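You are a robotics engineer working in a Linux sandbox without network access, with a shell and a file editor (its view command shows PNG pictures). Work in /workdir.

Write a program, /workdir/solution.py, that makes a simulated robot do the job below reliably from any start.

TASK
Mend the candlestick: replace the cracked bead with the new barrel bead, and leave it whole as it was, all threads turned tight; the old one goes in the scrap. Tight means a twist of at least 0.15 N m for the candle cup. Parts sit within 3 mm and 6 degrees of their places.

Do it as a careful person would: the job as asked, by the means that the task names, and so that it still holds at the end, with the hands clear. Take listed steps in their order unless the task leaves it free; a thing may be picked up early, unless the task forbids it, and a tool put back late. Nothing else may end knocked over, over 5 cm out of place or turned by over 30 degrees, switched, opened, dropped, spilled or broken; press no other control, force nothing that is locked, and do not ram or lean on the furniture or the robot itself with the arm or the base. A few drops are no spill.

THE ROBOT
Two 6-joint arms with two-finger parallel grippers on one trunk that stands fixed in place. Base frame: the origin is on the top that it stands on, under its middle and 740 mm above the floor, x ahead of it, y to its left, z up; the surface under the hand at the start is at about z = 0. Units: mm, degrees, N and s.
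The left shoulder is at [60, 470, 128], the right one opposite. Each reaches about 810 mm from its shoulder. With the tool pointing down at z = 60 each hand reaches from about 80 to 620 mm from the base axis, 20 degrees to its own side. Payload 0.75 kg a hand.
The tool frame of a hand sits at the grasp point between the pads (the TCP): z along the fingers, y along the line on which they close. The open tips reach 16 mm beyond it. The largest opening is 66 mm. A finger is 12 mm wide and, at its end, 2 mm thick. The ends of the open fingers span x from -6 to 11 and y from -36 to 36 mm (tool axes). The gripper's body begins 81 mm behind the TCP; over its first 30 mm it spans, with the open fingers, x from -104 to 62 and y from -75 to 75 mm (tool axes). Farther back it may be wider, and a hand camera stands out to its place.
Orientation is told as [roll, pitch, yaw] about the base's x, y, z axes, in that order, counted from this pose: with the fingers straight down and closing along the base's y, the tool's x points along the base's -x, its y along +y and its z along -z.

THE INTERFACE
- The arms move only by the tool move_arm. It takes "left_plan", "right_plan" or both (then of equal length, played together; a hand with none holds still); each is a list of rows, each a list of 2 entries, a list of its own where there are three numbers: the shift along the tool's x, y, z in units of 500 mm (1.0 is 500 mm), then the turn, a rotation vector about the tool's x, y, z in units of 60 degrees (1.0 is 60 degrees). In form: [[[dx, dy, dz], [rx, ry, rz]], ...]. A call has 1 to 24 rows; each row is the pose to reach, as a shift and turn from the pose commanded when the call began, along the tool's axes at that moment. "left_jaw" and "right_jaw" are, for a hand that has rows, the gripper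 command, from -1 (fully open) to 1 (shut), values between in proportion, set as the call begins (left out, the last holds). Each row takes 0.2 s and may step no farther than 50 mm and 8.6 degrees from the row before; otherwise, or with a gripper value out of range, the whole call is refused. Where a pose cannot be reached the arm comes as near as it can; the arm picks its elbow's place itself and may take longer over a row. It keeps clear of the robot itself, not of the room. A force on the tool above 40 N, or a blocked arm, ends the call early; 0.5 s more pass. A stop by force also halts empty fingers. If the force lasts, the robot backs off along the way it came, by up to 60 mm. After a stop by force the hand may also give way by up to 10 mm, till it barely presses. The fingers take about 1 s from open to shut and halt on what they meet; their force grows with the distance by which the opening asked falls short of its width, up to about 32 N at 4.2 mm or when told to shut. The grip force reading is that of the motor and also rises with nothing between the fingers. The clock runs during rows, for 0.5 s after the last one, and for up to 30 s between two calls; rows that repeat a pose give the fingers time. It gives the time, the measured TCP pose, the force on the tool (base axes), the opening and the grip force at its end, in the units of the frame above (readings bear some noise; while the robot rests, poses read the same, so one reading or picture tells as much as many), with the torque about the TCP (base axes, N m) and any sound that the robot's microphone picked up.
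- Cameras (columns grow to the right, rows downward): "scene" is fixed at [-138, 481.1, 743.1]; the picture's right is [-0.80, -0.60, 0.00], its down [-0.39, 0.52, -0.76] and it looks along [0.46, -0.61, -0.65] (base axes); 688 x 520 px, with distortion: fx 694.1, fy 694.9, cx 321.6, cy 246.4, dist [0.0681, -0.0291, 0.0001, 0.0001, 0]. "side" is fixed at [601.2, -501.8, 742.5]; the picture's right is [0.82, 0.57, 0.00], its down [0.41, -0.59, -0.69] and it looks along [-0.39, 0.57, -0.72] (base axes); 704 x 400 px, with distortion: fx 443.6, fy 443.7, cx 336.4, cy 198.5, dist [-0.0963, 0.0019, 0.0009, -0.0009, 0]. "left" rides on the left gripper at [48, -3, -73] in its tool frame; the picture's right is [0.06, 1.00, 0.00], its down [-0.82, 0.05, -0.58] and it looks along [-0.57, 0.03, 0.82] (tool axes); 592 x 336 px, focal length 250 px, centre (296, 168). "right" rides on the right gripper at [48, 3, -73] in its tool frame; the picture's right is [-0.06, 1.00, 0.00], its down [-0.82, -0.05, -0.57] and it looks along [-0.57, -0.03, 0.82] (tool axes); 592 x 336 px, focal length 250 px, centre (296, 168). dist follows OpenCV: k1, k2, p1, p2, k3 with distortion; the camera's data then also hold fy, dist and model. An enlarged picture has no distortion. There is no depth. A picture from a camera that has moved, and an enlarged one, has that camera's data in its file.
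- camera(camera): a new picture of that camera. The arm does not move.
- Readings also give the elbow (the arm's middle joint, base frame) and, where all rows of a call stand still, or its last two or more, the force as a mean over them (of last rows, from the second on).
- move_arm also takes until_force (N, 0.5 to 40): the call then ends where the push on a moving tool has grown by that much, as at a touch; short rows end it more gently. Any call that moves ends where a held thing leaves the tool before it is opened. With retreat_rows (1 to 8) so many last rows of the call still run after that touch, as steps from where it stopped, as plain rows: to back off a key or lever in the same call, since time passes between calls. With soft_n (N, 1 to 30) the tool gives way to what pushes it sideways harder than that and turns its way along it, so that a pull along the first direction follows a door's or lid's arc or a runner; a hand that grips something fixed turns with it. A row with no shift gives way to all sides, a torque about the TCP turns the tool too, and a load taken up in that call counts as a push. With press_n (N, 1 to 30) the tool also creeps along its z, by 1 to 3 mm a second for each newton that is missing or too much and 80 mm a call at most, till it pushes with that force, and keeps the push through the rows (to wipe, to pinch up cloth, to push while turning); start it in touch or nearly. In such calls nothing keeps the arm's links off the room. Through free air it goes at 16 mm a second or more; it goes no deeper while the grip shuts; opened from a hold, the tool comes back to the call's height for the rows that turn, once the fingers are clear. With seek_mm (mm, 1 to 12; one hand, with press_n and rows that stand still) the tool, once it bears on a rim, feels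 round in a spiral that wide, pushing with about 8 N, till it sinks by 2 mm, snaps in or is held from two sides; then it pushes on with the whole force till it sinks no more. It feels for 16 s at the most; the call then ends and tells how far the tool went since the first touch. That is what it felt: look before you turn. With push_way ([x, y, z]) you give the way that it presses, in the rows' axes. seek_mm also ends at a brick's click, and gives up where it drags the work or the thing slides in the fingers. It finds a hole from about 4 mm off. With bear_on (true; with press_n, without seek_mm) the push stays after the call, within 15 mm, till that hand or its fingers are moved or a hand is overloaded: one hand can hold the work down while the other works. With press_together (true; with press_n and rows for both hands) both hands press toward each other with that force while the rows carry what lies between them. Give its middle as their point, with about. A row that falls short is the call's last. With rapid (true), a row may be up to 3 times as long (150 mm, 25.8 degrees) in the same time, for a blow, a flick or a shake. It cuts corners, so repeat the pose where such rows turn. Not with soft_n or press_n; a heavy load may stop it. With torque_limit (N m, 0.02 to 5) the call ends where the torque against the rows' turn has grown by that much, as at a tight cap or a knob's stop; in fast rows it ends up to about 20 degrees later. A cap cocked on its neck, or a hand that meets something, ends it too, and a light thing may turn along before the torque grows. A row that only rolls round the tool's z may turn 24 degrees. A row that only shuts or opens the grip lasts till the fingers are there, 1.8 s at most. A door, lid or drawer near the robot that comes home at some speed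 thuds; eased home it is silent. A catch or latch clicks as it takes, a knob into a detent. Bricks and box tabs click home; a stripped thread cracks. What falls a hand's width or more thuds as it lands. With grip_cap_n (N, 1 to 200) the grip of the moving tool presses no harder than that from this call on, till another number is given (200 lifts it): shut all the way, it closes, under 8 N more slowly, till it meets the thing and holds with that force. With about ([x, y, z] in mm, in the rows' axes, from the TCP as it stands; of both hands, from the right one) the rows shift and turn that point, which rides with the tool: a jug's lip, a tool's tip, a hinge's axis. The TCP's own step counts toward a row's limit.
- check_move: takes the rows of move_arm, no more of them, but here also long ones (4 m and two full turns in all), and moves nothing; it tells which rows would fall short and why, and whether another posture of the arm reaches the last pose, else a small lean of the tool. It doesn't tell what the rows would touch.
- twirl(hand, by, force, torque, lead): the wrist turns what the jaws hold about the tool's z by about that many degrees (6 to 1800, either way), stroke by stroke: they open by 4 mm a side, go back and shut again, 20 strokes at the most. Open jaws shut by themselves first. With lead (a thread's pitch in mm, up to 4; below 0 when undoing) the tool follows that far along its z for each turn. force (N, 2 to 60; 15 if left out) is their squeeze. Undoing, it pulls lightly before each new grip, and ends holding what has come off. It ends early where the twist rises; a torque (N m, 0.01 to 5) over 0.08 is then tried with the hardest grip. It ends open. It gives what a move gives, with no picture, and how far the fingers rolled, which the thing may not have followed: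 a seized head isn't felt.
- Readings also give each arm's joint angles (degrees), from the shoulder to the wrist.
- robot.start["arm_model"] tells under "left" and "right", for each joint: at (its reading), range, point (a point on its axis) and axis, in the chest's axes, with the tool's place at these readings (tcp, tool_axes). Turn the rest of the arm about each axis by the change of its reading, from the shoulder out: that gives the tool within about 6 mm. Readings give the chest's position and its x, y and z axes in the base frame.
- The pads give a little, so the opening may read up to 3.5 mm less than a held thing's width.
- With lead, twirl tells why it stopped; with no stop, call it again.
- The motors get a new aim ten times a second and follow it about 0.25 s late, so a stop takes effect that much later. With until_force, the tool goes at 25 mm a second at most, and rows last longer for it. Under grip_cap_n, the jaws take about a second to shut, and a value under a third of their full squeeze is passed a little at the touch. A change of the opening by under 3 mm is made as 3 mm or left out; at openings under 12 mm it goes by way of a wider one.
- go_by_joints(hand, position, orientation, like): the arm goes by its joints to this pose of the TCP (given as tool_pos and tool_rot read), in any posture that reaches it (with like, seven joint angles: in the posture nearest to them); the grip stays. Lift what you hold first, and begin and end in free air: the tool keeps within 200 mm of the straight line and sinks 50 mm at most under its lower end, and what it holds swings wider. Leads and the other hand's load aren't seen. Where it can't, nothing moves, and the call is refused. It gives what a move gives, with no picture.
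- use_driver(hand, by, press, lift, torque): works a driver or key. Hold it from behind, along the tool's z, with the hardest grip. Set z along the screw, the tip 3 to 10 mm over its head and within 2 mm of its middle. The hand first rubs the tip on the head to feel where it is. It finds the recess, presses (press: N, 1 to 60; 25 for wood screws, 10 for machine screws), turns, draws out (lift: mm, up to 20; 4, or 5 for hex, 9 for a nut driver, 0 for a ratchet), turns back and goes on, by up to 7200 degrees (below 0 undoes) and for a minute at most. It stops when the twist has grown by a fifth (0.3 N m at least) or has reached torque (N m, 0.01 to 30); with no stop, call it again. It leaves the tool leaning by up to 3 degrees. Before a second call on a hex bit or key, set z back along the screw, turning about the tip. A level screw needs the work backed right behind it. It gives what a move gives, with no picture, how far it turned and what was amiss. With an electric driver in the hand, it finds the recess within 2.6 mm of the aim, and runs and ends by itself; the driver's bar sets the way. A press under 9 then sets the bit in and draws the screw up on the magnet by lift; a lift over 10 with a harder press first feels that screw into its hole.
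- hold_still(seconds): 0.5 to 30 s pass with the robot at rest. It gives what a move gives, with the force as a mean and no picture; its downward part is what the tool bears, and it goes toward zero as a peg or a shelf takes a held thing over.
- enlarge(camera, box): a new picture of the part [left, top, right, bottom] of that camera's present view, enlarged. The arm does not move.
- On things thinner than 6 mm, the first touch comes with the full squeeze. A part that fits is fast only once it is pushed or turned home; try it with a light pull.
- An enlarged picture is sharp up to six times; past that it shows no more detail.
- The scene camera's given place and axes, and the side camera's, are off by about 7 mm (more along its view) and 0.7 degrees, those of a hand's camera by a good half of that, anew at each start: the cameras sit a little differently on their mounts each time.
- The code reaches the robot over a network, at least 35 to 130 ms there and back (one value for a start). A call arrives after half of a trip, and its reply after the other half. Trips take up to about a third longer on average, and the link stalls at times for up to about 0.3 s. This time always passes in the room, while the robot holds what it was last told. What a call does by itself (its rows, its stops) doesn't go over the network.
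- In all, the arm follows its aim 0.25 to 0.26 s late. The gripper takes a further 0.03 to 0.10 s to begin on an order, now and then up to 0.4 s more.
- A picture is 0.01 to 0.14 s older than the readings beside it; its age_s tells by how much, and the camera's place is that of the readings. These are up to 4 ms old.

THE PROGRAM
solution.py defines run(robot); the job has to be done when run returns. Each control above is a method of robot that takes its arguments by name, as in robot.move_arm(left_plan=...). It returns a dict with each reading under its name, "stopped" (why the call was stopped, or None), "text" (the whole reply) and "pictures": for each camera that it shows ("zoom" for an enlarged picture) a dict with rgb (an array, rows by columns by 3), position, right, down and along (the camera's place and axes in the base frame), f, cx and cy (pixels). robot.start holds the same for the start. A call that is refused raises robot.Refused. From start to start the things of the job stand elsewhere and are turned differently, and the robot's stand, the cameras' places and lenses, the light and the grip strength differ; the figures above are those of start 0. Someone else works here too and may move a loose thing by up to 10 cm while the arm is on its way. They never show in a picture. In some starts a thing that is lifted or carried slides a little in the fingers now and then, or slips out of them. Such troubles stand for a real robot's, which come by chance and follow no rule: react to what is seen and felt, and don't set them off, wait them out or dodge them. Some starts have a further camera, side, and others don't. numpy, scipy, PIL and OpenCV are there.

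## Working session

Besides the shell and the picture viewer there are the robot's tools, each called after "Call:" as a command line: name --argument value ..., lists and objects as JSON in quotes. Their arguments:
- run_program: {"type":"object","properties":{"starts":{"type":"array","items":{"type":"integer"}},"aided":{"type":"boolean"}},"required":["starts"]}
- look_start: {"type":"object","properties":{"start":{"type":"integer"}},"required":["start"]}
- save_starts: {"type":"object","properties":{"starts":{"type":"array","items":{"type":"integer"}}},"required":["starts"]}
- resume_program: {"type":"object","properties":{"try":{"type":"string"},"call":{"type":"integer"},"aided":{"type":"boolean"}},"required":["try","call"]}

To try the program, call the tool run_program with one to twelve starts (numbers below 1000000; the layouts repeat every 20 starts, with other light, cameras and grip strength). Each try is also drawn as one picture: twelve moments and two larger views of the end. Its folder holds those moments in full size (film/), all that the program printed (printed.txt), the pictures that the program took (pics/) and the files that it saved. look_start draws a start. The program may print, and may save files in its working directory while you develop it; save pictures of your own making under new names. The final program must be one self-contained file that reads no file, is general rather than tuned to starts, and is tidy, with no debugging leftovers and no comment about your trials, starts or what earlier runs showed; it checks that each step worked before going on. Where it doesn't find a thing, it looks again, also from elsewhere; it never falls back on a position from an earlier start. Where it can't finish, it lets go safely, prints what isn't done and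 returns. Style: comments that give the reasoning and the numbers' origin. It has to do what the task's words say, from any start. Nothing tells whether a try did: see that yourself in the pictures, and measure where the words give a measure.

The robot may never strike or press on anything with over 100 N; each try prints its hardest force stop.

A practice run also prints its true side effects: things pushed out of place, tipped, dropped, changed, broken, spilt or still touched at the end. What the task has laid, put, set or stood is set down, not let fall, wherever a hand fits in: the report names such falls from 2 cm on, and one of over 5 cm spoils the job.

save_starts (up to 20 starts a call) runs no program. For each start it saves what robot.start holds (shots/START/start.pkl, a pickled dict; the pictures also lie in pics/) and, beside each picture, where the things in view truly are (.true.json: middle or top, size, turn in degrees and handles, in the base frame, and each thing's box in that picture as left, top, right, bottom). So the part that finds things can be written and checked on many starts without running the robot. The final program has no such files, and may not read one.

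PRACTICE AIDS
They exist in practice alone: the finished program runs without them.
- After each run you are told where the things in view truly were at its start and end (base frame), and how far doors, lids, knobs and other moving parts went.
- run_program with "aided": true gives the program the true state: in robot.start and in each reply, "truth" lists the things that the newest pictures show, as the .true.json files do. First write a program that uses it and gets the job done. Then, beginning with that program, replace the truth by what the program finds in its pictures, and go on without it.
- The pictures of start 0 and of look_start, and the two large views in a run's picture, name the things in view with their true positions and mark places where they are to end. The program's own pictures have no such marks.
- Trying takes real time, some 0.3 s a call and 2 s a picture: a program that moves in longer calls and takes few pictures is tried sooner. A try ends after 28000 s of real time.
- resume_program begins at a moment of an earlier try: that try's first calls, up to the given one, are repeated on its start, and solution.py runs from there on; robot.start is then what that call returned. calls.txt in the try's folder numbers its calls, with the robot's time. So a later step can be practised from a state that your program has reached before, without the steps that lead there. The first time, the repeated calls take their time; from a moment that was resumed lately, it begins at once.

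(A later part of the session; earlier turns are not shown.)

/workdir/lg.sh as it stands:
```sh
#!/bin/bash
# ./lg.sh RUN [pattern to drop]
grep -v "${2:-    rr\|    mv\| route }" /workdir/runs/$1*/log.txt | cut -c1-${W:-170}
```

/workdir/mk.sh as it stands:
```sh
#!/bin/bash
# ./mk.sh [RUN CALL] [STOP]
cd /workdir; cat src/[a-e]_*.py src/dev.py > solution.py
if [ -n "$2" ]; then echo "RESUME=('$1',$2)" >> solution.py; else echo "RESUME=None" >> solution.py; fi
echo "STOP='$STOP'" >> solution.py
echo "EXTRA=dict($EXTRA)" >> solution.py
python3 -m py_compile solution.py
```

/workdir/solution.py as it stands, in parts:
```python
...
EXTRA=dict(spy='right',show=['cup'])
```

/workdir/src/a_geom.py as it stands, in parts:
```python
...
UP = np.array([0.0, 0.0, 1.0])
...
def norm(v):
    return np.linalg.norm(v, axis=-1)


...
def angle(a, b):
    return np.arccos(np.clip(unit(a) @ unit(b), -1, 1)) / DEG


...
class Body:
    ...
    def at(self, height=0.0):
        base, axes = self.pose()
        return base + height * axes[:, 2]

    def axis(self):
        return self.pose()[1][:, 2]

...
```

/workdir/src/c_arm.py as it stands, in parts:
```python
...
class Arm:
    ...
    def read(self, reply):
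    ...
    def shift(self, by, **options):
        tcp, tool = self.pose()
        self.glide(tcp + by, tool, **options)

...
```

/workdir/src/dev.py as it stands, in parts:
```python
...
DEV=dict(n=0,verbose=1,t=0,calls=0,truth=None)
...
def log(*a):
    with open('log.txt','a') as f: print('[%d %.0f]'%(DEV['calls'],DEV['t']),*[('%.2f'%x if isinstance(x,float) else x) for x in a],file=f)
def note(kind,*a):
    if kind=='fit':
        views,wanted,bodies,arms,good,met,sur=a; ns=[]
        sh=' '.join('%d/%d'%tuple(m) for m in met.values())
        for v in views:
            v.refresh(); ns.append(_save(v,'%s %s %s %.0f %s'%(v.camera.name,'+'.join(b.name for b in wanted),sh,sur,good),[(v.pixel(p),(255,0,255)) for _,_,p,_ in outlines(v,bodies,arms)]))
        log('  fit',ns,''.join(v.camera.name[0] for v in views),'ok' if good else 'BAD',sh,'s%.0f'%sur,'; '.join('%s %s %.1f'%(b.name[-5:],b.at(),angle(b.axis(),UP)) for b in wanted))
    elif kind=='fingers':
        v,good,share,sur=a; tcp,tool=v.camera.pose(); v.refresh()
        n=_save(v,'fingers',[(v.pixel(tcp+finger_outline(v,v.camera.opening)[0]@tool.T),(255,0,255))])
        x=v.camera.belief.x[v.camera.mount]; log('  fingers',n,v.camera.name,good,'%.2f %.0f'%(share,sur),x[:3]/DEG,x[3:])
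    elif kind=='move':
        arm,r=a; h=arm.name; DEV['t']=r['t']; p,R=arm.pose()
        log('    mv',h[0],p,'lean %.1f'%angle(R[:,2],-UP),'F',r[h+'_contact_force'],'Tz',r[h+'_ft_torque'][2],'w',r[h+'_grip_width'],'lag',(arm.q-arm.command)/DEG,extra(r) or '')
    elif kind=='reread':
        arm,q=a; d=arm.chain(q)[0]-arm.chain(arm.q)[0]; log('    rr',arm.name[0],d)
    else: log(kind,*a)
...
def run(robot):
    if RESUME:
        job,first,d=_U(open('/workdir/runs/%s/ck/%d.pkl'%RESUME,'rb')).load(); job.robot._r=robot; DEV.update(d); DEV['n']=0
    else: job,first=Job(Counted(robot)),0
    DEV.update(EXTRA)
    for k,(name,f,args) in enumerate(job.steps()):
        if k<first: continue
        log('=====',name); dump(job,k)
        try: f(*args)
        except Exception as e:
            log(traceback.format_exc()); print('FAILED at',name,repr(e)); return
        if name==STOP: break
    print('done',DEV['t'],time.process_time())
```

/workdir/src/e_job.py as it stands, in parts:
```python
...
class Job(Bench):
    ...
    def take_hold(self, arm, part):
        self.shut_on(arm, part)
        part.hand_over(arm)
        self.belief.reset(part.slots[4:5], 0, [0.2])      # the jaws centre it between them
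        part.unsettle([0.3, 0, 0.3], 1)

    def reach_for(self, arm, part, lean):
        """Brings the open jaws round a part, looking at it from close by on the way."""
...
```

```bash
cd /workdir && cat src/e_job.py
```

```text
# ---------------------------------------------------------------- the job

HOVER = 42.0           # how far back along the fingers a hand looks before it takes a part
THREAD_LENGTH = 4.0    # the cup rises by this much, 1 mm a turn, before it comes free
STROKE = 160.0         # the wrist rolls this far either way; its stops are at 175 degrees
TIGHT = 0.25           # N m: the 0.15 asked for, and over twice the torque reading's scatter of 0.04
EASY_REACH = 486.0     # farther from the shoulder, a hand can't stand straight over the cup


class Job(Bench):

    # -- planning

    def grip_pose(self, part, base, azimuth, lean):
        tool = hand_axes(azimuth, lean)
        return base + part.grip_height * UP - tool @ part.grip_point, tool

    def pose_for(self, arm, part, base, azimuth):
        """The hand's pose at which the part that it holds stands upright at a place."""
        tcp, tool = arm.pose()
        turn = turn_between(part.axis(), UP)
        turn = rotation(UP * DEG * (azimuth - heading(np.cross(turn @ tool[:, 1], UP)))) @ turn
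        return base + turn @ (tcp - part.at()), turn @ tool

    def approach(self, arm, part, base, lean, on_rod=False):
        """The azimuth from which a hand can take or leave a part at a place; None if there is none."""
        obstacles = self.obstacles(arm, [part, arm.other] + [self.stick] * on_rod)
        bearing, best = heading(base - arm.shoulder), (4, None)
        for turn in (0, 20, -20, 40, -40, 60, -60, 90, -90):
            tcp, tool = self.grip_pose(part, base, bearing + turn, lean)
            above = (ROD_TOP + 20 - base[2] if on_rod else 35) * UP
            back = (HOVER if lean else 25) * tool[:, 2]
            gaps = []
            for point in (tcp + above, tcp, tcp - back):
                q = arm.posture(point, tool)
                gaps.append(-1 if q is None else self.clearance(arm, q, obstacles, part.width + 20, at_work=True))
                if gaps[-1] <= best[0]:
                    break
            best = max(best, (min(gaps), bearing + turn), key=lambda option: option[0])
            if best[0] > 11:
                break
        return best[1]

    def free_spots(self, body, gap):
        """Places on the board or the bare table where a body would stand this far from all else."""
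        bare = self.bare > 0.5
        for other in self.bodies():
            bare |= norm((PLAN - other.at())[..., :2]) < other.radius + 25
        spots = PLAN[::3, ::3].reshape(-1, 3).copy()
        room = cv2.distanceTransform(bare.astype(np.uint8), cv2.DIST_L2, 3)[::3, ::3].ravel() * CELL
        on_board = self.board.beyond(spots) < -body.radius - 14
        free = on_board | ((self.board.beyond(spots) > body.radius + 14) & (room > body.radius + 8))
        free &= (self.tray.beyond(spots) > body.radius + gap) & (spots[:, 0] > 150) & (spots[:, 0] < self.free_to - 50)
        for other in self.bodies():
            if other is not body and other.holder is None:
                free &= norm((spots - other.at())[:, :2]) > body.radius + other.radius + gap * (2 if other is self.stick else 1)
        spots[on_board, 2] = BOARD_TOP
        return spots[free]

    def spot_for(self, part, hands):
        """The handiest free place that each of some (arm, lean) can work at."""
        spots = self.free_spots(part, 36)
        cost = sum((norm((spots - arm.shoulder)[:, :2]) - 400) ** 2 for arm, _ in hands) / 100
        cost += 0.3 * norm(spots - self.stick.at()) - 150 * (spots[:, 2] > 0) * (len(hands) == 1)
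        for spot in spots[np.argsort(cost)[:160:2]]:
            if all(self.approach(arm, part, spot, lean) is not None for arm, lean in hands):
                return spot
        return None

    def plan(self, part, goal):
        """The arm, its lean and the place for a part's next trip. Only the right arm works at the rod."""
        on_rod = part.holder is self.stick
        takers = [(arm, lean) for arm in ([self.right] if on_rod else [self.right, self.left]) for lean in part.leans
                  if self.approach(arm, part, part.at(), lean, on_rod) is not None]
        for arm, lean in takers:
            if goal is self.board:
                place = self.spot_for(part, [(arm, lean)])
            else:
                place = self.stick.at(part.seat) if goal is self.stick else self.tray.middle + TRAY_FLOOR * UP
                if (goal is self.stick and arm is self.left) or self.approach(arm, part, place, lean, goal is self.stick) is None:
                    continue
            if place is not None:
                return arm, lean, (None if goal is self.stick else place)
        # No hand reaches both ends, so the part is passed on by way of the table.
        for arm, lean in takers:
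            for hands in ([(arm, lean), (arm.other, part.leans[0])], [(arm, lean), (arm.other, part.leans[-1])]):
                place = self.spot_for(part, hands)
                if place is not None:
                    return arm, lean, place
        raise Trouble('no hand can bring the %s to the %s' % (part.name, goal.name))

    # -- handling

    def look_at_rod(self, parts):
        """Measures the stick and some parts from two sides; one side will do if the other fails."""
        self.stick.unsettle([0.4, 0.4, 0])
        return self.look([self.stick] + parts, self.arms) or self.look([self.stick] + parts, [self.right])

    def shut_on(self, arm, part):
        """Shuts the jaws and checks by their opening that they have the part; the pads give up to 3.5 mm."""
        arm.set_jaws(0)
        if not part.width - 5.5 < arm.opening < part.width + 2:
            arm.set_jaws(part.width + 20)
            arm.shift(-HOVER * arm.pose()[1][:, 2])
            raise Setback('the jaws did not close on the %s' % part.name)

    def take_hold(self, arm, part):
        self.shut_on(arm, part)
        part.hand_over(arm)
        self.belief.reset(part.slots[4:5], 0, [0.2])      # the jaws centre it between them
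        part.unsettle([0.3, 0, 0.3], 1)

    def reach_for(self, arm, part, lean):
        """Brings the open jaws round a part, looking at it from close by on the way."""
        on_rod = part.holder is self.stick
        for _ in range(4):
            expected = part.at()
            azimuth = self.approach(arm, part, expected, lean, on_rod)
            if azimuth is None:
                raise Setback('the %s is out of reach' % part.name)
            tcp, tool = self.grip_pose(part, expected, azimuth, lean)
            arm.open_to(part.width + 20)
            self.travel(arm, arm.posture(tcp - (HOVER if lean else 25) * tool[:, 2], tool))
            part.unsettle([0.5, 0.5, 0.2 * on_rod])
            if on_rod:
                self.stick.unsettle([0.5, 0.5, 0])
            if not self.look([self.stick, part] if on_rod else [part], [arm]):
                raise Setback('the %s is not where it was' % part.name)
            if norm(part.at() - expected) < 7:
                break
        tcp, tool = self.grip_pose(part, part.at(), azimuth, lean)
        arm.settle(tcp - 9 * tool[:, 2], tool, 1.6)
        arm.settle(tcp, tool, 1.3)
        note('reached', part.name, arm.pose()[0] - tcp)
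        return azimuth

    def lift(self, arm, part, azimuth, off_rod):
        base = self.stick.at(ROD_TOP + 18) if off_rod else part.at() + 35 * UP
        arm.glide(*self.pose_for(arm, part, base, azimuth), step=8, free=False)

    def let_go(self, arm, part, holder):
        """Opens the jaws and draws the hand back along its fingers."""
        arm.set_jaws(part.width + 16)
        part.hand_over(holder)
        part.unsettle(0.7, 1)
        if holder is None:
            part.stand_at(self.ground(part.at()))
        if part is not self.cup or holder is None:
            arm.shift(-HOVER * arm.pose()[1][:, 2], step=8)

    def check_held(self, arm, part):
        """Measures a part in the hand, since it may have slid."""
        part.unsettle([1, 0.05, 1], 1)
        if not self.look([part], [arm]):
            raise Setback('the %s is not seen in the hand' % part.name)

    def set_down(self, arm, part, lean, place):
        azimuth = self.approach(arm, part, place, lean)
        if azimuth is None:
            raise Setback('no room to set the %s down' % part.name)
        self.travel(arm, self.posture(arm, *self.pose_for(arm, part, place + 32 * UP, azimuth)))
        self.check_held(arm, part)
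        arm.glide(*self.pose_for(arm, part, place + 6 * UP, azimuth))
        # Aiming a little too deep makes sure that it touches; the soft arm then presses with 1 or 2 N.
        arm.glide(*self.pose_for(arm, part, place - 1.5 * UP, azimuth), step=3, free=False)
        note('down', part.name, part.at() - place)
        self.let_go(arm, part, None)
        if not self.look([part], [arm]):
            raise Setback('the %s does not stand where it was set' % part.name)

    def posture(self, arm, tcp, tool):
        q = arm.posture(tcp, tool)
        if q is None:
            raise Setback('the %s arm cannot reach that far' % arm.name)
        return q

    def offset_on_rod(self, part):
        """How far a part's bore is off the rod, and its height on the stick."""
        offset = part.at() - self.stick.at()
        return norm(offset[:2]), offset[2]

    def put_on_rod(self, arm, part, lean):
        seat = part.seat + THREAD_LENGTH * (part is self.cup)
        azimuth = self.approach(arm, part, self.stick.at(seat), lean, on_rod=True)
        if azimuth is None:
            raise Setback('the rod is out of reach')

        def pose(height):
            return self.pose_for(arm, part, self.stick.at(height), azimuth)

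        self.travel(arm, self.posture(arm, *pose(ROD_TOP + 19)))
        entry = max(seat - 1.5, ROD_TOP - 9)
        for _ in range(5):
            part.unsettle([1, 0.05, 1], 1)
            if not self.look_at_rod([part]):
                raise Setback('the %s and the rod are not both seen' % part.name)
            # The bores' chamfers catch the rod's tip from about 2.5 mm off.
            arm.settle(*pose(ROD_TOP + 5), 0.8, tries=4)
            note('aimed', part.name, part.at() - self.stick.at())
            arm.glide(*pose(entry), step=3, free=False)
            part.unsettle([0.7, 0.05, 1], 1)
            seen = self.look_at_rod([part])
            off, height = self.offset_on_rod(part)
            note('entered', part.name, seen, part.at() - self.stick.at(), angle(part.axis(), UP))
            if seen and off < 3 and height < max(seat + 1.8, entry + 4):
                break
            arm.shift((ROD_TOP + 19 - height) * UP, step=6)
        else:
            raise Setback('the %s would not go on the rod' % part.name)
        if entry > seat:
            if entry > seat + 12:
                arm.glide(*pose(seat + 6), step=7, free=False)
            arm.glide(*pose(seat - 1.5), step=3, free=False)
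        note('seated', part.name, part.at() - self.stick.at(seat))
        self.let_go(arm, part, self.stick)
        part.put(self.stick.at(seat), [1, 1, 1.2], 1, holder=self.stick)
        seen = self.look_at_rod([part])
        off, height = self.offset_on_rod(part)
        note('left', part.name, seen, part.at() - self.stick.at(seat))
        if not seen or off > 3 or abs(height - seat) > 2:
            raise Setback('the %s does not sit on its seat' % part.name)

    def carry(self, part, goal):
        """One trip of a part: to its goal, or to where the other hand can take it."""
        arm, lean, place = self.plan(part, goal)
        note('plan', part.name, arm.name, lean, place)
        on_rod = part.holder is self.stick
        for point in [part.at()] * (not on_rod) + [place] * (place is not None):
            self.make_room(arm, point)
        azimuth = self.reach_for(arm, part, lean)
        self.take_hold(arm, part)
        self.lift(arm, part, azimuth, on_rod)
        if place is None:
            self.watch_rod()
            self.put_on_rod(arm, part, lean)
        else:
            self.set_down(arm, part, lean, place)

    def arrived(self, part, goal):
        if goal is self.stick:
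            return part.holder is self.stick
        return part.holder is None and (goal is self.board or self.tray.beyond(part.at(part.height / 2)) < 0)

    def bring(self, part, goal):
        while not self.arrived(part, goal):
            self.carry(part, goal)

    # -- the thread

    def regrip_cup(self, roll, press):
        """Rolls the open hand to the start of a stroke, measures the cup, and grips it pressing by some mm."""
        arm, cup = self.right, self.cup
        arm.set_jaws(cup.width + 14)
        arm.roll_to(roll)
        cup.unsettle([0.2, 0.2, 0.8], 0.3)
        self.stick.unsettle([0.5, 0.5, 0])
        if not (self.look([self.stick, cup], [self.left]) or self.look([self.stick, cup], [arm])):
            raise Setback('the cup is not seen on the stick')
        tcp, tool = self.stick.at(self.offset_on_rod(cup)[1] + cup.grip_height), arm.pose()[1]
        note('stroke', cup.at() - self.stick.at(), self.stick.at(), arm.pose()[0] - tcp, angle(tool[:, 2], -UP))
        if norm((arm.pose()[0] - tcp) * [1, 1, 0.4]) > 1.2 or angle(tool[:, 2], -UP) > 1:
            arm.settle(tcp, turn_between(tool[:, 2], -UP) @ tool, 1)
        arm.relax()
        self.shut_on(arm, cup)
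        tcp, tool = arm.true_chain(arm.q)[:2]
        arm.relax(arm.readings_for(tcp - press * UP, tool, arm.q)[0])
        return self.offset_on_rod(cup)[1]

    def unscrew(self):
        """Turns the cup until it rises no more. Pressing a little keeps the heavy foot from turning along."""
        arm, heights = self.right, []
        self.watch_rod()
        self.reach_for(arm, self.cup, 0)
        arm.relax()
        while len(heights) < 14:
            heights.append(self.regrip_cup(STROKE, 1 if heights else 3))
            arm.roll_to(-STROKE)
            note('twist', arm.twist())
            if len(heights) > 2 and heights[-2] - heights[0] > THREAD_LENGTH - 0.8:
                break
        else:
            raise Setback('the cup does not come loose')
        arm.set_jaws(self.cup.width + 14)
        arm.roll_to(0)

    def screw_tight(self):
        """Screws the cup down in whole strokes, and at the seat in small steps until the twist is there."""
        arm, running, twists = self.right, [], []
        self.regrip_cup(-STROKE, 2.5)
        for _ in range(60):
            if arm.q[5] > (STROKE - 9) * DEG:
                self.regrip_cup(-STROKE, 4 if twists else 2.5)
            # What the wrist reads while the cup still runs freely is its own friction.
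            friction = np.median(running[:3] or [0.15])
            if twists:
                arm.roll_to(arm.command[5] / DEG + 8, step=3)
            elif arm.roll_to(STROKE, torque_limit=0.12) and arm.twist() < friction + 0.15:
                running.append(arm.twist())
                note('running', running[-1])
                continue
            twists.append(arm.twist() - friction)
            note('twist', arm.q[5] / DEG, twists[-1])
            if len(twists) > 2 and np.mean(twists[-3:]) > TIGHT:
                break
            if len(twists) > 2 and np.mean(twists[-3:]) < 0.05:
                twists = []
        else:
            raise Setback('the cup does not get tight')
        arm.relax()
        arm.set_jaws(self.cup.width + 16)
        arm.roll_to(0)
        arm.shift(25 * UP)

    # -- the whole stick

    def move_stick(self, place):
        """Carries the stick by its tight cup, just clear of the table."""
        arm, cup, stick = self.right, self.cup, self.stick
        self.rest(self.left)
        far = max(place, stick.at(), key=lambda point: norm(point - arm.shoulder))
        lean = next((lean for lean in (12, 20, 27, 34, 40) if self.approach(arm, cup, far + cup.seat * UP, lean, True) is not None), None)
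        if lean is None:
            raise Trouble('the candlestick is out of reach')
        cup.grip_point[0] = PAD_MIDDLE
        azimuth = self.reach_for(arm, cup, lean)
        cup.grip_point[0] = 0
        self.shut_on(arm, cup)
        stick.hand_over(arm)
        tcp, tool = arm.pose()
        shift = place - stick.at()
        for point in (tcp + 20 * UP, tcp + shift + 20 * UP, tcp + shift + 6 * UP, tcp + shift - UP):
            arm.glide(point, tool, step=6, free=False)
            note('carry', arm.pose()[0] - point, arm.reply['right_contact_force'])
        arm.set_jaws(cup.width + 20)
        stick.hand_over(None)
        stick.unsettle([3, 3, 0])
        stick.stand_at(self.ground(stick.at()))
        arm.shift(-HOVER * tool[:, 2])
        if not self.look([stick], [arm]):
            raise Setback('the candlestick does not stand where it was set')

    def draw_stick_near(self):
        stick, shoulder = self.stick, self.right.shoulder
        if norm((stick.at() - shoulder)[:2]) < EASY_REACH:
            return
        if self.home is None:
            self.home = stick.at()
        spots = self.free_spots(stick, 20)
        spots = spots[norm((spots - shoulder)[:, :2]) < EASY_REACH - 20]
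        obstacles = self.obstacles(self.right, [stick, self.left])[:, :2]
        for spot in spots[np.argsort(norm(spots - stick.at()))]:
            if norm(np.linspace(stick.at(), spot, 12)[1:, None, :2] - obstacles).min() > stick.radius + 4:
                return self.move_stick(spot)
        raise Trouble('there is no room to draw the candlestick nearer')

    def put_stick_back(self):
        if self.home is not None:
            for _ in range(3):
                if norm(self.stick.at() - self.home) > 2.5:
                    self.move_stick(self.home)

    def finish(self):
        for arm in self.arms:
            self.rest(arm)

    def steps(self):
        self.home = getattr(self, 'home', None)
        return ([('survey', self.survey, ()), ('near', self.draw_stick_near, ()), ('unscrew', self.unscrew, ())]
                + [('off ' + part.name, self.bring, (part, self.board)) for part in [self.cup] + self.upper_parts]
                + [('scrap', self.bring, (self.old_bead, self.tray))]
                + [('on ' + part.name, self.bring, (part, self.stick)) for part in [self.new_bead] + self.upper_parts[::-1] + [self.cup]]
                + [('screw', self.screw_tight, ()), ('back', self.put_stick_back, ()), ('finish', self.finish, ())])
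```

```bash
cd /workdir && ls runs/ && W=200 ./lg.sh 015 "    rr" | head -150
```

```text
002_start0
003_start0
004_start0
005_start0
005_start3
005_start9
006_start0
007_start9
008_start9
009_start9
010_start9
011_start9
012_start9
013_start7
014_start9
015_start9
[89 142] ===== off candle cup
[89 142] plan candle cup right 0 [ 372.0 -240.0    6.0]
[89 142] route right 0 0.10 [9, 9]
[91 142]       truth [('andle cup', 305.0, -90.0, 192.0, 0)]
[91 144]     mv r [304.7 -92.4 230.3] lean 0.0 F [-4.7, -6.2, -3.7] Tz 0.03 w 52.00 lag [ 0.3  0.2  1.4 -0.1 -0.3 -0.5] 
[92 144]       truth [('andle cup', 305.0, -90.0, 192.0, 0)]
[92 144]   fit [1] r ok 191/246 45/61 s9 stick [304.2 -91.5   0.0] 0.0; e cup [304.7 -90.9 170.9] 0.0
[94 144]       truth [('andle cup', 305.0, -90.0, 192.0, 0)]
[94 146]     mv r [305.5 -91.9 216.2] lean 0.1 F [5.1, 6.1, 3.5] Tz 0.04 w 52.00 lag [-0.4  1.7  0.1 -0.1  0.1 -0.3] 
[96 146]       truth [('andle cup', 305.0, -90.0, 192.0, 0)]
[96 147]     mv r [304.5 -91.1 206.5] lean 0.2 F [5.2, 7.0, 2.5] Tz -0.09 w 52.00 lag [-0.3  1.8 -0.0 -0.2  0.3  0.2] 
[96 147] reached candle cup [-0.2 -0.2  0.6]
[98 147]       truth [('andle cup', 305.0, -90.0, 192.0, 0)]
[98 149]     mv r [304.2 -91.1 206.4] lean 0.2 F [5.2, 6.4, 1.7] Tz -0.03 w 28.60 lag [-0.3  1.7  0.0 -0.1  0.3  0.1] 
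[100 149]       truth [('andle cup', 305.0, -90.0, 196.0, 0)]
[100 151]     mv r [304.1 -90.9 226.2] lean 0.4 F [-3.0, -4.8, -3.6] Tz 0.06 w 28.30 lag [-0.3  0.6  1.4 -0.3 -0.4 -0.2] 
[100 151] route right 1 2.30 [13, 27]
[102 151]       truth [('andle cup', 304.0, -89.0, 284.0, 0)]
[102 153]     mv r [303.9 -89.6 315.0] lean 0.4 F [-4.9, -8.9, -8.1] Tz -0.01 w 28.30 lag [-0.3  0.4  1.3 -0.1 -0.3 -0.0] 
[104 153]       truth [('andle cup', 374.0, -237.0, 42.0, 1)]
[104 157]     mv r [ 371.5 -240.1   73.2] lean 0.5 F [4.8, 4.8, -1.7] Tz -0.09 w 28.10 lag [ 0.4  1.7 -0.1 -0.2  0.5  0.1] 
[105 157]       truth [('andle cup', 374.0, -237.0, 42.0, 1)]
[105 157]   fit [2] r BAD 24/114 s8 e cup [ 372.6 -238.1   39.1] 1.0
[105 157]   fit [3] r ok 62/100 s13 e cup [ 371.1 -241.0   22.7] 2.0
[107 157]       truth [('andle cup', 374.0, -237.0, 30.0, 1)]
[107 159]     mv r [ 371.4 -241.3   61.8] lean 1.6 F [5.2, 3.7, -1.5] Tz 0.02 w 28.10 lag [ 0.5  1.5  0.3 -0.4 -0.1  0.4] 
[109 159]       truth [('andle cup', 375.0, -237.0, 26.0, 1)]
[109 160]     mv r [ 372.3 -240.6   57.5] lean 1.7 F [0.2, 0.9, 8.1] Tz 0.00 w 27.90 lag [ 0.4  0.1 -0.1 -0.2  0.4  0.1] 
[109 160] down candle cup [0.8 0.5 0.9]
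[111 160]       truth [('andle cup', 375.0, -237.0, 26.0, 0)]
[111 162]     mv r [ 371.3 -241.0   54.7] lean 1.8 F [-0.4, 1.4, 2.1] Tz 0.02 w 47.90 lag [ 0.4  0.3  0.3 -0.1 -0.1  0.1] 
[113 162]       truth [('andle cup', 375.0, -237.0, 26.0, 0)]
[113 164]     mv r [ 372.1 -242.3   97.7] lean 1.8 F [-0.8, 0.2, -2.8] Tz 0.01 w 47.90 lag [ 0.3  1.6  0.8 -0.1  0.1 -0.1] 
[114 164]       truth [('andle cup', 375.0, -237.0, 26.0, 0)]
[114 164]   fit [4] r ok 88/130 s2 e cup [ 371.9 -239.3    6.0] 0.0
```

```bash
cd /workdir && W=200 ./lg.sh 014 "    rr" | sed -n '/===== unscrew/,/===== off drip/p' | head -150; cat shots/9/pics/*scene*.true.json | head -c 3000
```

```text
[31 52] ===== unscrew
[31 52] route left 0 92.70 [np.float64(243.9), np.float64(117.8)]
[32 57]     mv l [211.6 100.5 205.3] lean 35.9 F [1.5, 0.1, 2.8] Tz 0.08 w 66.00 lag [-0.2  0.1  0.2  0.0  0.6  0.4] 
[33 58]     mv l [210.9  99.6 205.1] lean 36.0 F [-1.4, -1.5, -0.2] Tz 0.03 w 66.00 lag [ 0.1  0.7  0.6  0.2  0.1 -0.1] 
[33 58] route right 1 -0.30 [np.float64(149.2), np.float64(17.1)]
[34 61]     mv r [303.6 -91.2 268.4] lean 0.2 F [-4.9, -7.4, -5.3] Tz -0.11 w 52.00 lag [-0.3  0.0  1.4 -0.1 -0.3  0.5] 
[35 62]     mv r [303.4 -91.2 226.9] lean 0.4 F [5.3, 7.8, 3.3] Tz 0.01 w 52.00 lag [-0.1  1.8  0.0 -0.2  0.3  0.5] 
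[36 62]   fit [15] r ok 188/242 41/61 s15 stick [304.2 -91.7   0.0] 0.0; e cup [304.2 -92.1 168.3] 0.1
[37 64]     mv r [303.8 -92.6 211.4] lean 0.1 F [4.0, 6.8, 2.6] Tz -0.03 w 52.00 lag [ 0.5  1.6  0.4 -0.3 -0.1  0.2] 
[38 66]     mv r [304.2 -92.1 201.3] lean 0.2 F [-1.3, -0.7, 2.4] Tz 0.10 w 52.00 lag [ 0.5  0.3  0.4 -0.3 -0.1 -0.1] 
[38 66] reached candle cup [-0.0 -0.1 -1.9]
[39 67]     mv r [304.0 -92.5 201.3] lean 0.4 F [-1.8, -2.1, -1.9] Tz 0.00 w 52.00 lag [ 0.1  1.0  0.7 -0.2  0.1  0.1] 
[40 68]     mv r [304.3 -92.0 201.3] lean 0.2 F [0.1, -0.2, -0.5] Tz 0.00 w 46.00 lag [ 0.1  1.0  0.8 -0.2 -0.1  0.1] 
[41 70]     mv r [304.3 -92.0 201.9] lean 0.2 F [0.5, 0.3, 0.5] Tz 0.09 w 46.00 lag [ 0.1  1.0  0.7 -0.2 -0.0 -0.3] 
[42 70]   fit [16] l ok 175/199 8/15 s5 stick [304.5 -91.9  -0.0] 0.0; e cup [304.5 -92.1 167.0] 0.1
[42 70] stroke [  0.0  -0.2 167.0] [304.5 -91.9  -0.0] [-0.2 -0.2 -0.1] 0.23
[43 71]     mv r [304.3 -92.0 202.0] lean 0.2 F [-1.5, -1.5, -1.8] Tz -0.03 w 46.00 lag [ 0.1  1.0  0.8 -0.2 -0.1  0.1] 
[44 72]     mv r [304.3 -92.6 202.1] lean 0.3 F [0.6, 0.0, -0.1] Tz 0.01 w 28.10 lag [ 0.0  1.0  0.8 -0.1  0.1  0.2] 
[45 73]     mv r [304.3 -92.6 202.0] lean 0.3 F [0.9, 1.3, 1.5] Tz -0.07 w 28.10 lag [ 0.1  1.0  0.2 -0.2  0.5  0.1] 
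[46 76]     mv r [303.0 -91.8 202.6] lean 0.2 F [-1.9, -2.8, 0.0] Tz -0.12 w 28.10 lag [0.2 0.8 0.4 0.0 0.2 0.2] 
[46 76] twist -0.12
[47 77]     mv r [303.5 -90.7 202.7] lean 0.3 F [0.9, 1.4, 2.5] Tz -0.02 w 46.00 lag [ 0.2  0.8  0.4  0.0 -0.1  0.2] 
[48 81]     mv r [303.8 -91.6 202.1] lean 0.1 F [-0.8, -1.5, -1.3] Tz 0.04 w 46.00 lag [ 0.2  0.8  0.5 -0.1 -0.0 -0.3] 
[49 81]   fit [17] l ok 179/202 10/15 s1 stick [304.4 -91.9  -0.0] 0.0; e cup [304.6 -91.9 167.3] 0.1
[49 81] stroke [  0.2  -0.1 167.3] [304.4 -91.9  -0.0] [-0.6  0.4 -0.2] 0.08
[50 82]     mv r [303.9 -91.5 202.2] lean 0.1 F [-0.8, -2.1, -1.2] Tz -0.01 w 46.00 lag [ 0.1  1.0  0.8 -0.2 -0.1  0.1] 
[51 83]     mv r [304.4 -91.5 202.4] lean 0.1 F [-0.5, -1.3, -1.3] Tz 0.00 w 28.60 lag [ 0.0  1.0  0.6 -0.2  0.0  0.1] 
[52 84]     mv r [304.4 -91.5 202.4] lean 0.1 F [-3.9, -5.0, -0.6] Tz -0.01 w 28.60 lag [ 0.1  1.0  0.6 -0.2  0.1  0.1] 
[53 87]     mv r [303.6 -91.1 203.4] lean 0.3 F [0.8, 0.7, 2.9] Tz -0.07 w 28.60 lag [ 0.2  0.9  0.5 -0.0  0.2  0.4] 
[53 87] twist -0.07
[54 88]     mv r [303.5 -90.7 203.4] lean 0.4 F [1.3, -1.0, -0.1] Tz -0.05 w 45.60 lag [0.2 0.9 0.6 0.1 0.1 0.3] 
[55 92]     mv r [304.6 -90.5 203.4] lean 0.5 F [1.7, 1.5, 0.5] Tz 0.07 w 45.60 lag [ 0.1  0.9  0.5 -0.0 -0.1 -0.4] 
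[56 92]   fit [18] l ok 176/204 9/17 s1 stick [304.4 -92.0   0.0] 0.0; e cup [304.8 -92.0 167.7] 0.1
[56 92] stroke [  0.4   0.0 167.7] [304.4 -92.0   0.0] [0.1 1.5 0.7] 0.47
[57 93]     mv r [303.4 -92.0 203.2] lean 0.1 F [2.4, 3.0, 2.2] Tz -0.02 w 45.60 lag [ 0.2  0.9  0.3 -0.0 -0.1  0.2] 
[58 95]     mv r [304.5 -92.7 200.0] lean 0.4 F [-3.8, -3.0, -0.8] Tz -0.02 w 45.60 lag [ 0.4  0.4  0.5 -0.0 -0.0  0.2] 
[59 96]     mv r [305.3 -91.2 204.9] lean 0.4 F [1.0, 0.9, -2.2] Tz 0.05 w 45.60 lag [-0.3  1.7  1.1 -0.0  0.0 -0.3] 
[60 97]     mv r [305.3 -91.1 205.0] lean 0.4 F [-2.2, -2.6, -1.1] Tz -0.01 w 45.60 lag [ 0.1  1.0  0.7 -0.1 -0.0 -0.0] 
[61 98]     mv r [304.5 -90.8 205.2] lean 0.5 F [-1.8, -2.8, 1.5] Tz 0.00 w 28.30 lag [ 0.1  1.0  0.8  0.1 -0.0 -0.1] 
[62 99]     mv r [304.5 -90.8 205.2] lean 0.5 F [-0.6, -1.9, -0.4] Tz 0.06 w 28.30 lag [ 0.1  1.0  0.6 -0.1  0.1 -0.0] 
[63 102]     mv r [304.6 -90.5 205.7] lean 0.6 F [-1.2, -0.2, -0.1] Tz -0.08 w 28.10 lag [ 0.1  1.0  0.5 -0.1  0.1  0.3] 
[63 102] twist -0.08
[64 103]     mv r [304.6 -90.5 205.7] lean 0.6 F [-0.1, -0.1, -0.2] Tz 0.00 w 46.00 lag [ 0.1  1.0  0.5 -0.1  0.1  0.3] 
[65 107]     mv r [304.9 -90.7 205.1] lean 0.6 F [-0.1, -0.5, -0.3] Tz 0.05 w 46.00 lag [ 0.1  1.0  0.7 -0.2 -0.0 -0.3] 
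[66 107]   fit [19] l ok 171/202 8/17 s3 stick [304.3 -92.0   0.0] 0.0; e cup [304.6 -92.0 169.0] 0.2
[66 107] stroke [  0.3  -0.0 169.0] [304.3 -92.0   0.0] [0.6 1.4 1.1] 0.57
[67 108]     mv r [303.9 -91.7 204.2] lean 0.2 F [-0.7, 0.4, 2.6] Tz 0.00 w 46.00 lag [ 0.0  0.3  0.2  0.1 -0.1 -0.0] 
[68 109]     mv r [303.6 -92.2 204.2] lean 0.2 F [-2.7, -2.4, -3.9] Tz 0.00 w 46.00 lag [ 0.1  1.0  0.7 -0.1  0.1  0.0] 
[69 110]     mv r [304.1 -91.8 204.3] lean 0.1 F [2.7, 4.0, 1.5] Tz 0.00 w 28.30 lag [ 0.1  1.0  0.8 -0.2 -0.1 -0.0] 
[70 111]     mv r [304.1 -91.8 204.3] lean 0.2 F [1.5, 2.9, 2.8] Tz -0.05 w 28.30 lag [ 0.0  1.0  0.5  0.0  0.2 -0.1] 
[71 115]     mv r [303.2 -91.3 205.0] lean 0.3 F [-0.7, -1.5, -0.3] Tz -0.09 w 28.30 lag [ 0.2  0.9  0.6 -0.0  0.1  0.6] 
[71 115] twist -0.09
[72 116]     mv r [303.2 -91.3 205.0] lean 0.2 F [-0.1, -0.4, -0.6] Tz -0.07 w 45.30 lag [ 0.2  0.9  0.6 -0.0  0.1  0.2] 
[73 119]     mv r [303.8 -91.1 204.7] lean 0.3 F [-0.8, -0.9, 0.0] Tz 0.06 w 45.30 lag [ 0.2  0.9  0.6 -0.2 -0.1 -0.1] 
[74 119]   fit [20] l ok 177/204 10/19 s3 stick [304.3 -91.9   0.0] 0.0; e cup [304.7 -91.9 170.3] 0.1
[74 119] stroke [  0.4  -0.0 170.3] [304.3 -91.9   0.0] [-0.5  0.8 -0.6] 0.31
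[75 120]     mv r [303.6 -91.5 205.0] lean 0.2 F [-1.0, 0.1, -0.6] Tz -0.02 w 45.30 lag [ 0.0  1.0  0.7 -0.0  0.1 -0.0] 
[76 122]     mv r [304.2 -91.8 205.0] lean 0.2 F [-0.1, -0.5, -0.8] Tz 0.01 w 28.60 lag [-0.1  1.0  0.7 -0.0  0.2 -0.1] 
[77 122]     mv r [304.2 -91.8 205.0] lean 0.2 F [-1.2, -0.9, 0.6] Tz -0.03 w 28.60 lag [ 0.1  1.0  0.6 -0.1  0.1  0.1] 
[78 126]     mv r [302.9 -91.2 205.9] lean 0.3 F [-1.5, -1.1, 0.3] Tz -0.05 w 28.60 lag [0.2 0.9 0.6 0.0 0.2 0.6] 
[78 126] twist -0.05
[79 127]     mv r [304.0 -91.7 205.6] lean 0.3 F [0.2, 0.1, 0.2] Tz -0.07 w 45.80 lag [ 0.2  1.0  0.5 -0.3  0.2  0.3] 
[80 130]     mv r [304.3 -90.3 205.4] lean 0.6 F [1.8, 2.6, 0.7] Tz 0.08 w 45.80 lag [ 0.2  1.0  0.5 -0.1 -0.2 -0.4] 
[81 130]   fit [21] l ok 178/204 11/19 s0 stick [304.2 -91.9   0.0] 0.0; e cup [304.6 -91.9 170.5] 0.2
[81 130] stroke [  0.4  -0.0 170.5] [304.2 -91.9   0.0] [-0.0  1.6 -0.1] 0.60
[82 132]     mv r [304.9 -91.2 206.2] lean 0.4 F [-5.7, -4.8, -2.9] Tz -0.09 w 45.80 lag [ 0.4  0.2  1.3 -0.1 -0.4  0.3] 
[83 133]     mv r [304.8 -91.6 205.8] lean 0.1 F [-4.2, -5.2, -2.9] Tz -0.04 w 45.80 lag [ 0.3  0.4  1.1 -0.1 -0.2  0.2] 
[84 134]     mv r [304.4 -92.6 206.2] lean 0.3 F [-2.6, -4.4, -3.1] Tz 0.00 w 45.80 lag [-0.0  1.1  0.6  0.0  0.3 -0.1] 
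[85 135]     mv r [304.6 -91.8 206.3] lean 0.1 F [0.9, 1.3, 0.6] Tz -0.01 w 28.10 lag [ 0.0  1.1  0.6 -0.0  0.1 -0.0] 
[86 136]     mv r [304.5 -91.8 206.3] lean 0.1 F [3.6, 4.9, 5.9] Tz 0.02 w 28.10 lag [ 0.0  0.9  0.6 -0.0 -0.1 -0.0] 
[87 139]     mv r [303.5 -91.1 206.6] lean 0.1 F [1.2, 3.3, 2.1] Tz -0.06 w 28.10 lag [ 0.2  0.9  0.6 -0.0 -0.0  0.5] 
[87 139] twist -0.06
[88 140]     mv r [303.6 -91.0 206.5] lean 0.2 F [1.8, 2.9, 1.2] Tz -0.07 w 46.00 lag [ 0.2  0.9  0.6 -0.1 -0.1  0.1] 
[89 142]     mv r [304.0 -91.2 206.4] lean 0.2 F [0.9, 1.2, 0.9] Tz 0.08 w 46.00 lag [ 0.2  0.9  0.6 -0.2 -0.1 -0.4] 
[89 142] ===== off candle cup
[89 142] plan candle cup right 0 [ 372.0 -240.0    6.0]
[89 142] route right 0 0.10 [np.float64(9.4), np.float64(9.9)]
[90 144]     mv r [304.9 -92.5 230.3] lean 0.0 F [-4.1, -6.6, -2.5] Tz 0.06 w 52.00 lag [ 0.3  0.2  1.3 -0.1 -0.3 -0.6] 
[91 144]   fit [22] r ok 190/246 45/61 s8 stick [304.2 -91.5   0.0] 0.0; e cup [304.6 -90.9 170.9] 0.0
[92 146]     mv r [305.1 -91.8 215.9] lean 0.1 F [4.5, 7.2, 2.6] Tz 0.10 w 52.00 lag [-0.4  1.7  0.2 -0.1  0.1 -0.3] 
[93 147]     mv r [304.7 -91.5 205.7] lean 0.2 F [4.8, 7.4, 2.2] Tz -0.06 w 52.00 lag [-0.4  1.7  0.3 -0.2  0.1  0.3] 
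[93 147] reached candle cup [ 0.1 -0.6 -0.2]
[94 148]     mv r [304.3 -91.5 205.7] lean 0.2 F [4.7, 5.3, -0.1] Tz 0.06 w 28.60 lag [-0.4  1.7  0.3 -0.1  0.1  0.2] 
[95 150]     mv r [303.5 -91.3 226.1] lean 0.4 F [-2.0, -5.0, -4.1] Tz 0.01 w 27.90 lag [-0.2  0.5  1.4 -0.3 -0.3  0.1] 
[95 150] route right 1 2.50 [np.float64(14.2), np.float64(27.8)]
[96 153]     mv r [302.7 -90.8 314.7] lean 0.3 F [-5.0, -8.2, -7.5] Tz 0.02 w 27.90 lag [-0.2 -0.2  2.4 -0.2 -0.9  0.1] 
[97 156]     mv r [ 372.0 -239.6   73.2] lean 0.4 F [5.5, 3.8, -2.0] Tz -0.09 w 27.90 lag [ 0.5  1.6  0.1 -0.3  0.3  0.4] 
[98 156]   fit [23] r BAD 22/111 s8 e cup [ 373.4 -237.8   39.9] 1.4
[98 156]   fit [24] r ok 63/99 s13 e cup [ 371.9 -240.5   23.4] 1.7
[99 158]     mv r [ 372.0 -240.5   60.7] lean 1.3 F [0.4, 0.9, 1.0] Tz -0.06 w 27.90 lag [ 0.3  0.5  0.0 -0.1  0.3 -0.1] 
[100 160]     mv r [ 373.3 -239.9   56.7] lean 1.4 F [1.9, 0.0, 10.4] Tz 0.11 w 27.90 lag [-0.2  0.3 -0.3 -0.3  0.5  0.1] 
[100 160] down candle cup [1.9 0.9 0.8]
[101 161]     mv r [ 371.5 -240.4   54.2] lean 1.3 F [0.0, 0.4, 2.1] Tz -0.06 w 47.90 lag [-0.2  0.4  0.2 -0.1  0.1 -0.0] 
[102 163]     mv r [ 373.1 -239.9   98.5] lean 1.5 F [0.9, 0.0, -3.4] Tz 0.04 w 47.90 lag [ 0.4  1.6  0.8 -0.0  0.0 -0.1] 
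[103 163]   fit [25] r ok 87/129 s5 e cup [ 373.2 -238.8    6.0] 0.0
[103 163] ===== off drip pan
{"time_s": 0.0, "things": [{"name": "green ball bead", "centre": [305.0, -90.0, 46.0], "size": [42.0, 42.0, 32.0], "yaw": -90.0, "tilt": 0, "foot_top_z": [30.0, 62.0], "box": [229, 277, 257, 301]}, {"name": "brass spacer", "centre": [305.0, -90.0, 68.0], "size": [27.0, 27.0, 12.0], "yaw": -90.0, "tilt": 0, "foot_top_z": [62.0, 74.0], "box": [233, 277, 251, 287]}, {"name": "barrel bead", "centre": [202.0, 162.0, 15.0], "size": [36.0, 36.0, 30.0], "yaw": 70.0, "tilt": 0, "foot_top_z": [0.0, 30.0], "box": [371, 380, 398, 409]}, {"name": "brass spacer", "centre": [305.0, -90.0, 110.0], "size": [27.0, 27.0, 12.0], "yaw": -90.0, "tilt": 0, "foot_top_z": [104.0, 116.0], "box": [230, 258, 249, 269]}, {"name": "orange ball bead", "centre": [305.0, -90.0, 129.0], "size": [35.0, 35.0, 27.0], "yaw": -90.0, "tilt": 0, "foot_top_z": [116.0, 143.0], "box": [226, 245, 250, 264]}, {"name": "purple cone bead", "centre": [305.0, -90.0, 153.0], "size": [30.0, 30.0, 20.0], "yaw": -90.0, "tilt": 0, "foot_top_z": [143.0, 163.0], "box": [229, 246, 246, 251]}, {"name": "drip pan", "centre": [305.0, -90.0, 170.0], "size": [56.0, 56.0, 14.0], "yaw": -90.0, "tilt": 0, "foot_top_z": [163.0, 177.0], "box": [215, 217, 255, 248]}, {"name": "candle cup", "centre": [305.0, -90.0, 188.0], "size": [30.0, 30.0, 40.0], "yaw": -90.0, "tilt": 0, "foot_top_z": [168.0, 208.0], "box": [221, 206, 245, 239]}, {"name": "cracked bead", "centre": [305.0, -90.0, 89.0], "size": [36.0, 36.0, 30.0], "yaw": -90.0, "tilt": 0, "foot_top_z": [74.0, 104.0], "box": [228, 260, 253, 283]}, {"name": "scrap", "top": [365.0, 110.0, 4.0], "size": [100.0, 80.0], "yaw": -90.0}, {"name": "candlestick foot", "centre": [305.0, -90.0, 88.0], "size":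 [112.0, 112.0, 176.0], "yaw": -90.0, "tilt": 0, "foot_top_z": [0.0, 176.0], "box": [211, 276, 281, 333]}, {"name": "scrap tray", "centre": [365.0, 110.0, 11.0], "size": [110.0, 90.0, 22.0], "yaw": -90.0, "tilt": 0, "foot_top_z": [0.0, 22.0], "box": [219, 370, 313, 473]}, {"name": "leaflet", "centre": [552.0, -106.0, 133.0], "size": [420.0, 193.0, 265.0], "yaw": -87.0, "tilt": 0, "foot_top_z": [0.0, 265.0], "box": [-51, 164, 209, 526]}, {"name": "bead board", "centre": [300.0, -305.0, 3.0], "size": [200.0, 240.0, 6.0], "yaw": -90.0, "tilt": 0, "foot_top_z": [0.0, 6.0], "box": [119, 184, 282, 284]}]}
```

```bash
cd /workdir && python3 - <<'E'
s=open('src/dev.py').read()
s=s.replace("""    DEV.update(EXTRA)
""","""    DEV.update(EXTRA)
    if 'exp' in EXTRA:
        try: return globals()[EXTRA['exp']](job)
        except Exception as e: log(traceback.format_exc()); print('FAILED',repr(e)); return
""")
open('src/dev.py','w').write(s)
s=open('mk.sh').read()
s=s.replace("src/dev.py >","src/dev.py src/exp.py >")
open('mk.sh','w').write(s)
E
cat > src/exp.py <<'E'

def exp1(job):
    arm,cup=job.right,job.cup
    az=job.reach_for(arm,cup,0)
    job.take_hold(arm,cup)
    DEV['spy']='right'
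    for k in range(8):
        arm.shift(2.5*UP,free=False)
E
EXTRA="exp='exp1',show=['cup','foot']" ./mk.sh 014_start9 89
```

```text
(no output)
```

Call:
resume_program --try "014_start9" --call 89 --aided true

```text
start 9: the program ran to its end; ended at 159 s after 21 calls; force stops 0; side effects: candle cup is still touched; picture: runs/016_start9/film.png
truly, at the start (base frame, mm): green ball bead middle [305.0, -90.0, 46.0], turned -90.0 degrees; brass spacer middle [305.0, -90.0, 68.0], turned -90.0 degrees; barrel bead middle [202.0, 162.0, 15.0], turned 70.0 degrees; brass spacer middle [305.0, -90.0, 110.0], turned -90.0 degrees; orange ball bead middle [305.0, -90.0, 129.0], turned -90.0 degrees; purple cone bead middle [305.0, -90.0, 153.0], turned -90.0 degrees; drip pan middle [305.0, -90.0, 170.0], turned -90.0 degrees; candle cup middle [305.0, -90.0, 188.0], turned -90.0 degrees; cracked bead middle [305.0, -90.0, 89.0], turned -90.0 degrees; scrap top [365.0, 110.0, 4.0], turned -90.0 degrees; candlestick foot middle [305.0, -90.0, 88.0], turned -90.0 degrees; scrap tray middle [365.0, 110.0, 11.0], turned -90.0 degrees; leaflet middle [552.0, -106.0, 133.0], turned -87.0 degrees; bead board middle [300.0, -305.0, 3.0], turned -90.0 degrees
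truly, at the end (base frame, mm): green ball bead middle [305.0, -90.0, 46.0], turned -90.0 degrees; brass spacer middle [305.0, -90.0, 68.0], turned -90.0 degrees; barrel bead middle [202.0, 162.0, 15.0], turned 70.0 degrees; brass spacer middle [305.0, -90.0, 110.0], turned -90.0 degrees; orange ball bead middle [305.0, -90.0, 130.0], turned -90.0 degrees; purple cone bead middle [305.0, -90.0, 153.0], turned -90.0 degrees; drip pan middle [305.0, -90.0, 170.0], turned -90.0 degrees; candle cup middle [301.0, -87.0, 223.0], turned 23.0 degrees; cracked bead middle [305.0, -90.0, 89.0], turned -90.0 degrees; scrap top [365.0, 110.0, 4.0], turned -90.0 degrees; candlestick foot middle [305.0, -90.0, 88.0], turned -90.0 degrees; scrap tray middle [365.0, 110.0, 11.0], turned -90.0 degrees; leaflet middle [552.0, -106.0, 133.0], turned -87.0 degrees; bead board middle [300.0, -305.0, 3.0], turned -90.0 degrees; oval stone middle [193.0, 452.0, 14.0], turned -112.0 degrees; square stone middle [253.0, 452.0, 13.0], turned -101.0 degrees
```

```bash
cd /workdir && W=200 ./lg.sh 016 "    rr"
```

```text
[89 142] route right 0 0.10 [9, 9]
[90 144]     mv r [304.9 -91.9 230.1] lean 0.0 F [-4.7, -6.3, -3.7] Tz 0.03 w 52.00 lag [ 0.4  0.3  1.2 -0.1 -0.3 -0.4] 
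[91 144]       truth [('andle cup', 305.0, -90.0, 192.0, 0), ('tick foot', 305.0, -90.0, 88.0, 0)]
[91 144]   fit [1] r ok 192/248 46/62 s9 stick [304.0 -91.4   0.0] 0.0; e cup [304.5 -90.8 170.9] 0.1
[92 146]     mv r [304.8 -92.2 215.0] lean 0.2 F [5.0, 5.9, 3.1] Tz 0.04 w 52.00 lag [-0.4  1.6  0.4 -0.1 -0.0 -0.5] 
[93 147]     mv r [304.3 -91.9 205.7] lean 0.2 F [6.8, 6.5, 2.6] Tz 0.04 w 52.00 lag [-0.4  1.6  0.5 -0.2  0.0 -0.3] 
[93 147] reached candle cup [-0.2 -1.1 -0.2]
[94 148]     mv r [303.8 -91.7 205.8] lean 0.1 F [3.6, 5.7, 1.4] Tz -0.06 w 28.50 lag [-0.3  1.6  0.5 -0.1 -0.0 -0.1] 
[96 148]       truth [('andle cup', 305.0, -90.0, 196.0, 0), ('tick foot', 305.0, -90.0, 88.0, 0)]
[96 150]     mv r [303.5 -91.3 210.3] lean 0.1 F [-0.2, -0.2, -3.5] Tz 0.03 w 28.50 lag [-0.3  1.7  0.9 -0.2  0.2 -0.2] 
[98 150]       truth [('andle cup', 304.0, -90.0, 202.0, 0), ('tick foot', 305.0, -90.0, 88.0, 0)]
[98 151]     mv r [303.0 -91.4 215.4] lean 0.1 F [-1.0, -2.2, -4.6] Tz 0.06 w 28.50 lag [-0.3  1.6  0.9 -0.2  0.3 -0.3] 
[100 151]       truth [('andle cup', 304.0, -90.0, 207.0, 0), ('tick foot', 305.0, -90.0, 88.0, 0)]
[100 152]     mv r [302.7 -91.1 220.9] lean 0.1 F [0.6, 0.3, -3.5] Tz 0.08 w 28.50 lag [-0.3  1.6  0.9 -0.2  0.1 -0.3] 
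[102 152]       truth [('andle cup', 303.0, -90.0, 211.0, 0), ('tick foot', 305.0, -90.0, 88.0, 0)]
[102 153]     mv r [302.1 -91.3 225.4] lean 0.0 F [-0.2, -0.9, -3.4] Tz 0.09 w 28.50 lag [-0.3  1.6  0.9 -0.2  0.3 -0.3] 
[104 153]       truth [('andle cup', 303.0, -90.0, 216.0, 0), ('tick foot', 305.0, -90.0, 88.0, 0)]
[104 155]     mv r [301.6 -91.4 230.0] lean 0.1 F [-0.7, -1.4, -4.3] Tz 0.04 w 28.50 lag [-0.3  1.5  1.1 -0.2  0.0 -0.3] 
[106 155]       truth [('andle cup', 302.0, -89.0, 219.0, 0), ('tick foot', 305.0, -90.0, 88.0, 0)]
[106 156]     mv r [300.9 -90.6 233.4] lean 0.2 F [-3.2, -5.5, -2.8] Tz 0.08 w 28.50 lag [-0.2  0.3  1.2 -0.2 -0.2 -0.1] 
[108 156]       truth [('andle cup', 301.0, -88.0, 221.0, 0), ('tick foot', 305.0, -90.0, 88.0, 0)]
[108 157]     mv r [300.1 -89.8 235.2] lean 0.2 F [-3.7, -7.1, -4.5] Tz 0.05 w 28.50 lag [-0.2  0.3  1.4 -0.2 -0.3 -0.2] 
[110 157]       truth [('andle cup', 301.0, -87.0, 223.0, 0), ('tick foot', 305.0, -90.0, 88.0, 0)]
[110 158]     mv r [299.7 -88.3 237.2] lean 0.2 F [-2.6, -6.6, -3.0] Tz 0.08 w 28.50 lag [-0.2  0.5  1.1 -0.2 -0.2 -0.2] 
```

```bash
cd /workdir && python3 - <<'E'
s=open('src/dev.py').read()
s=s.replace("""'; '.join('%s %s %.1f'%(b.name[-5:],b.at(),angle(b.axis(),UP)) for b in wanted))""","""'; '.join('%s %s %.1f%s'%(b.name[-5:],b.at(),angle(b.axis(),UP),terr(b)) for b in wanted))""")
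s=s.replace("def note(kind","""TN={'candlestick':'candlestick foot','candle cup':'candle cup','drip pan':'drip pan','purple bead':'purple cone bead','orange bead':'orange ball bead','spacer':'brass spacer','cracked bead':'cracked bead','new bead':'barrel bead'}
def terr(b):
    c=[t for t in DEV['truth'] or [] if t['name']==TN.get(b.name) and 'centre' in t]
    if not c: return ''
    m=b.at(b.height/2); t=min(c,key=lambda t:norm(m-t['centre']))
    return ' e%s t%d'%(np.round(m-t['centre']).astype(int),t['tilt'])
def note(kind""")
open('src/dev.py','w').write(s)
E
./mk.sh
```

```text
(no output)
```

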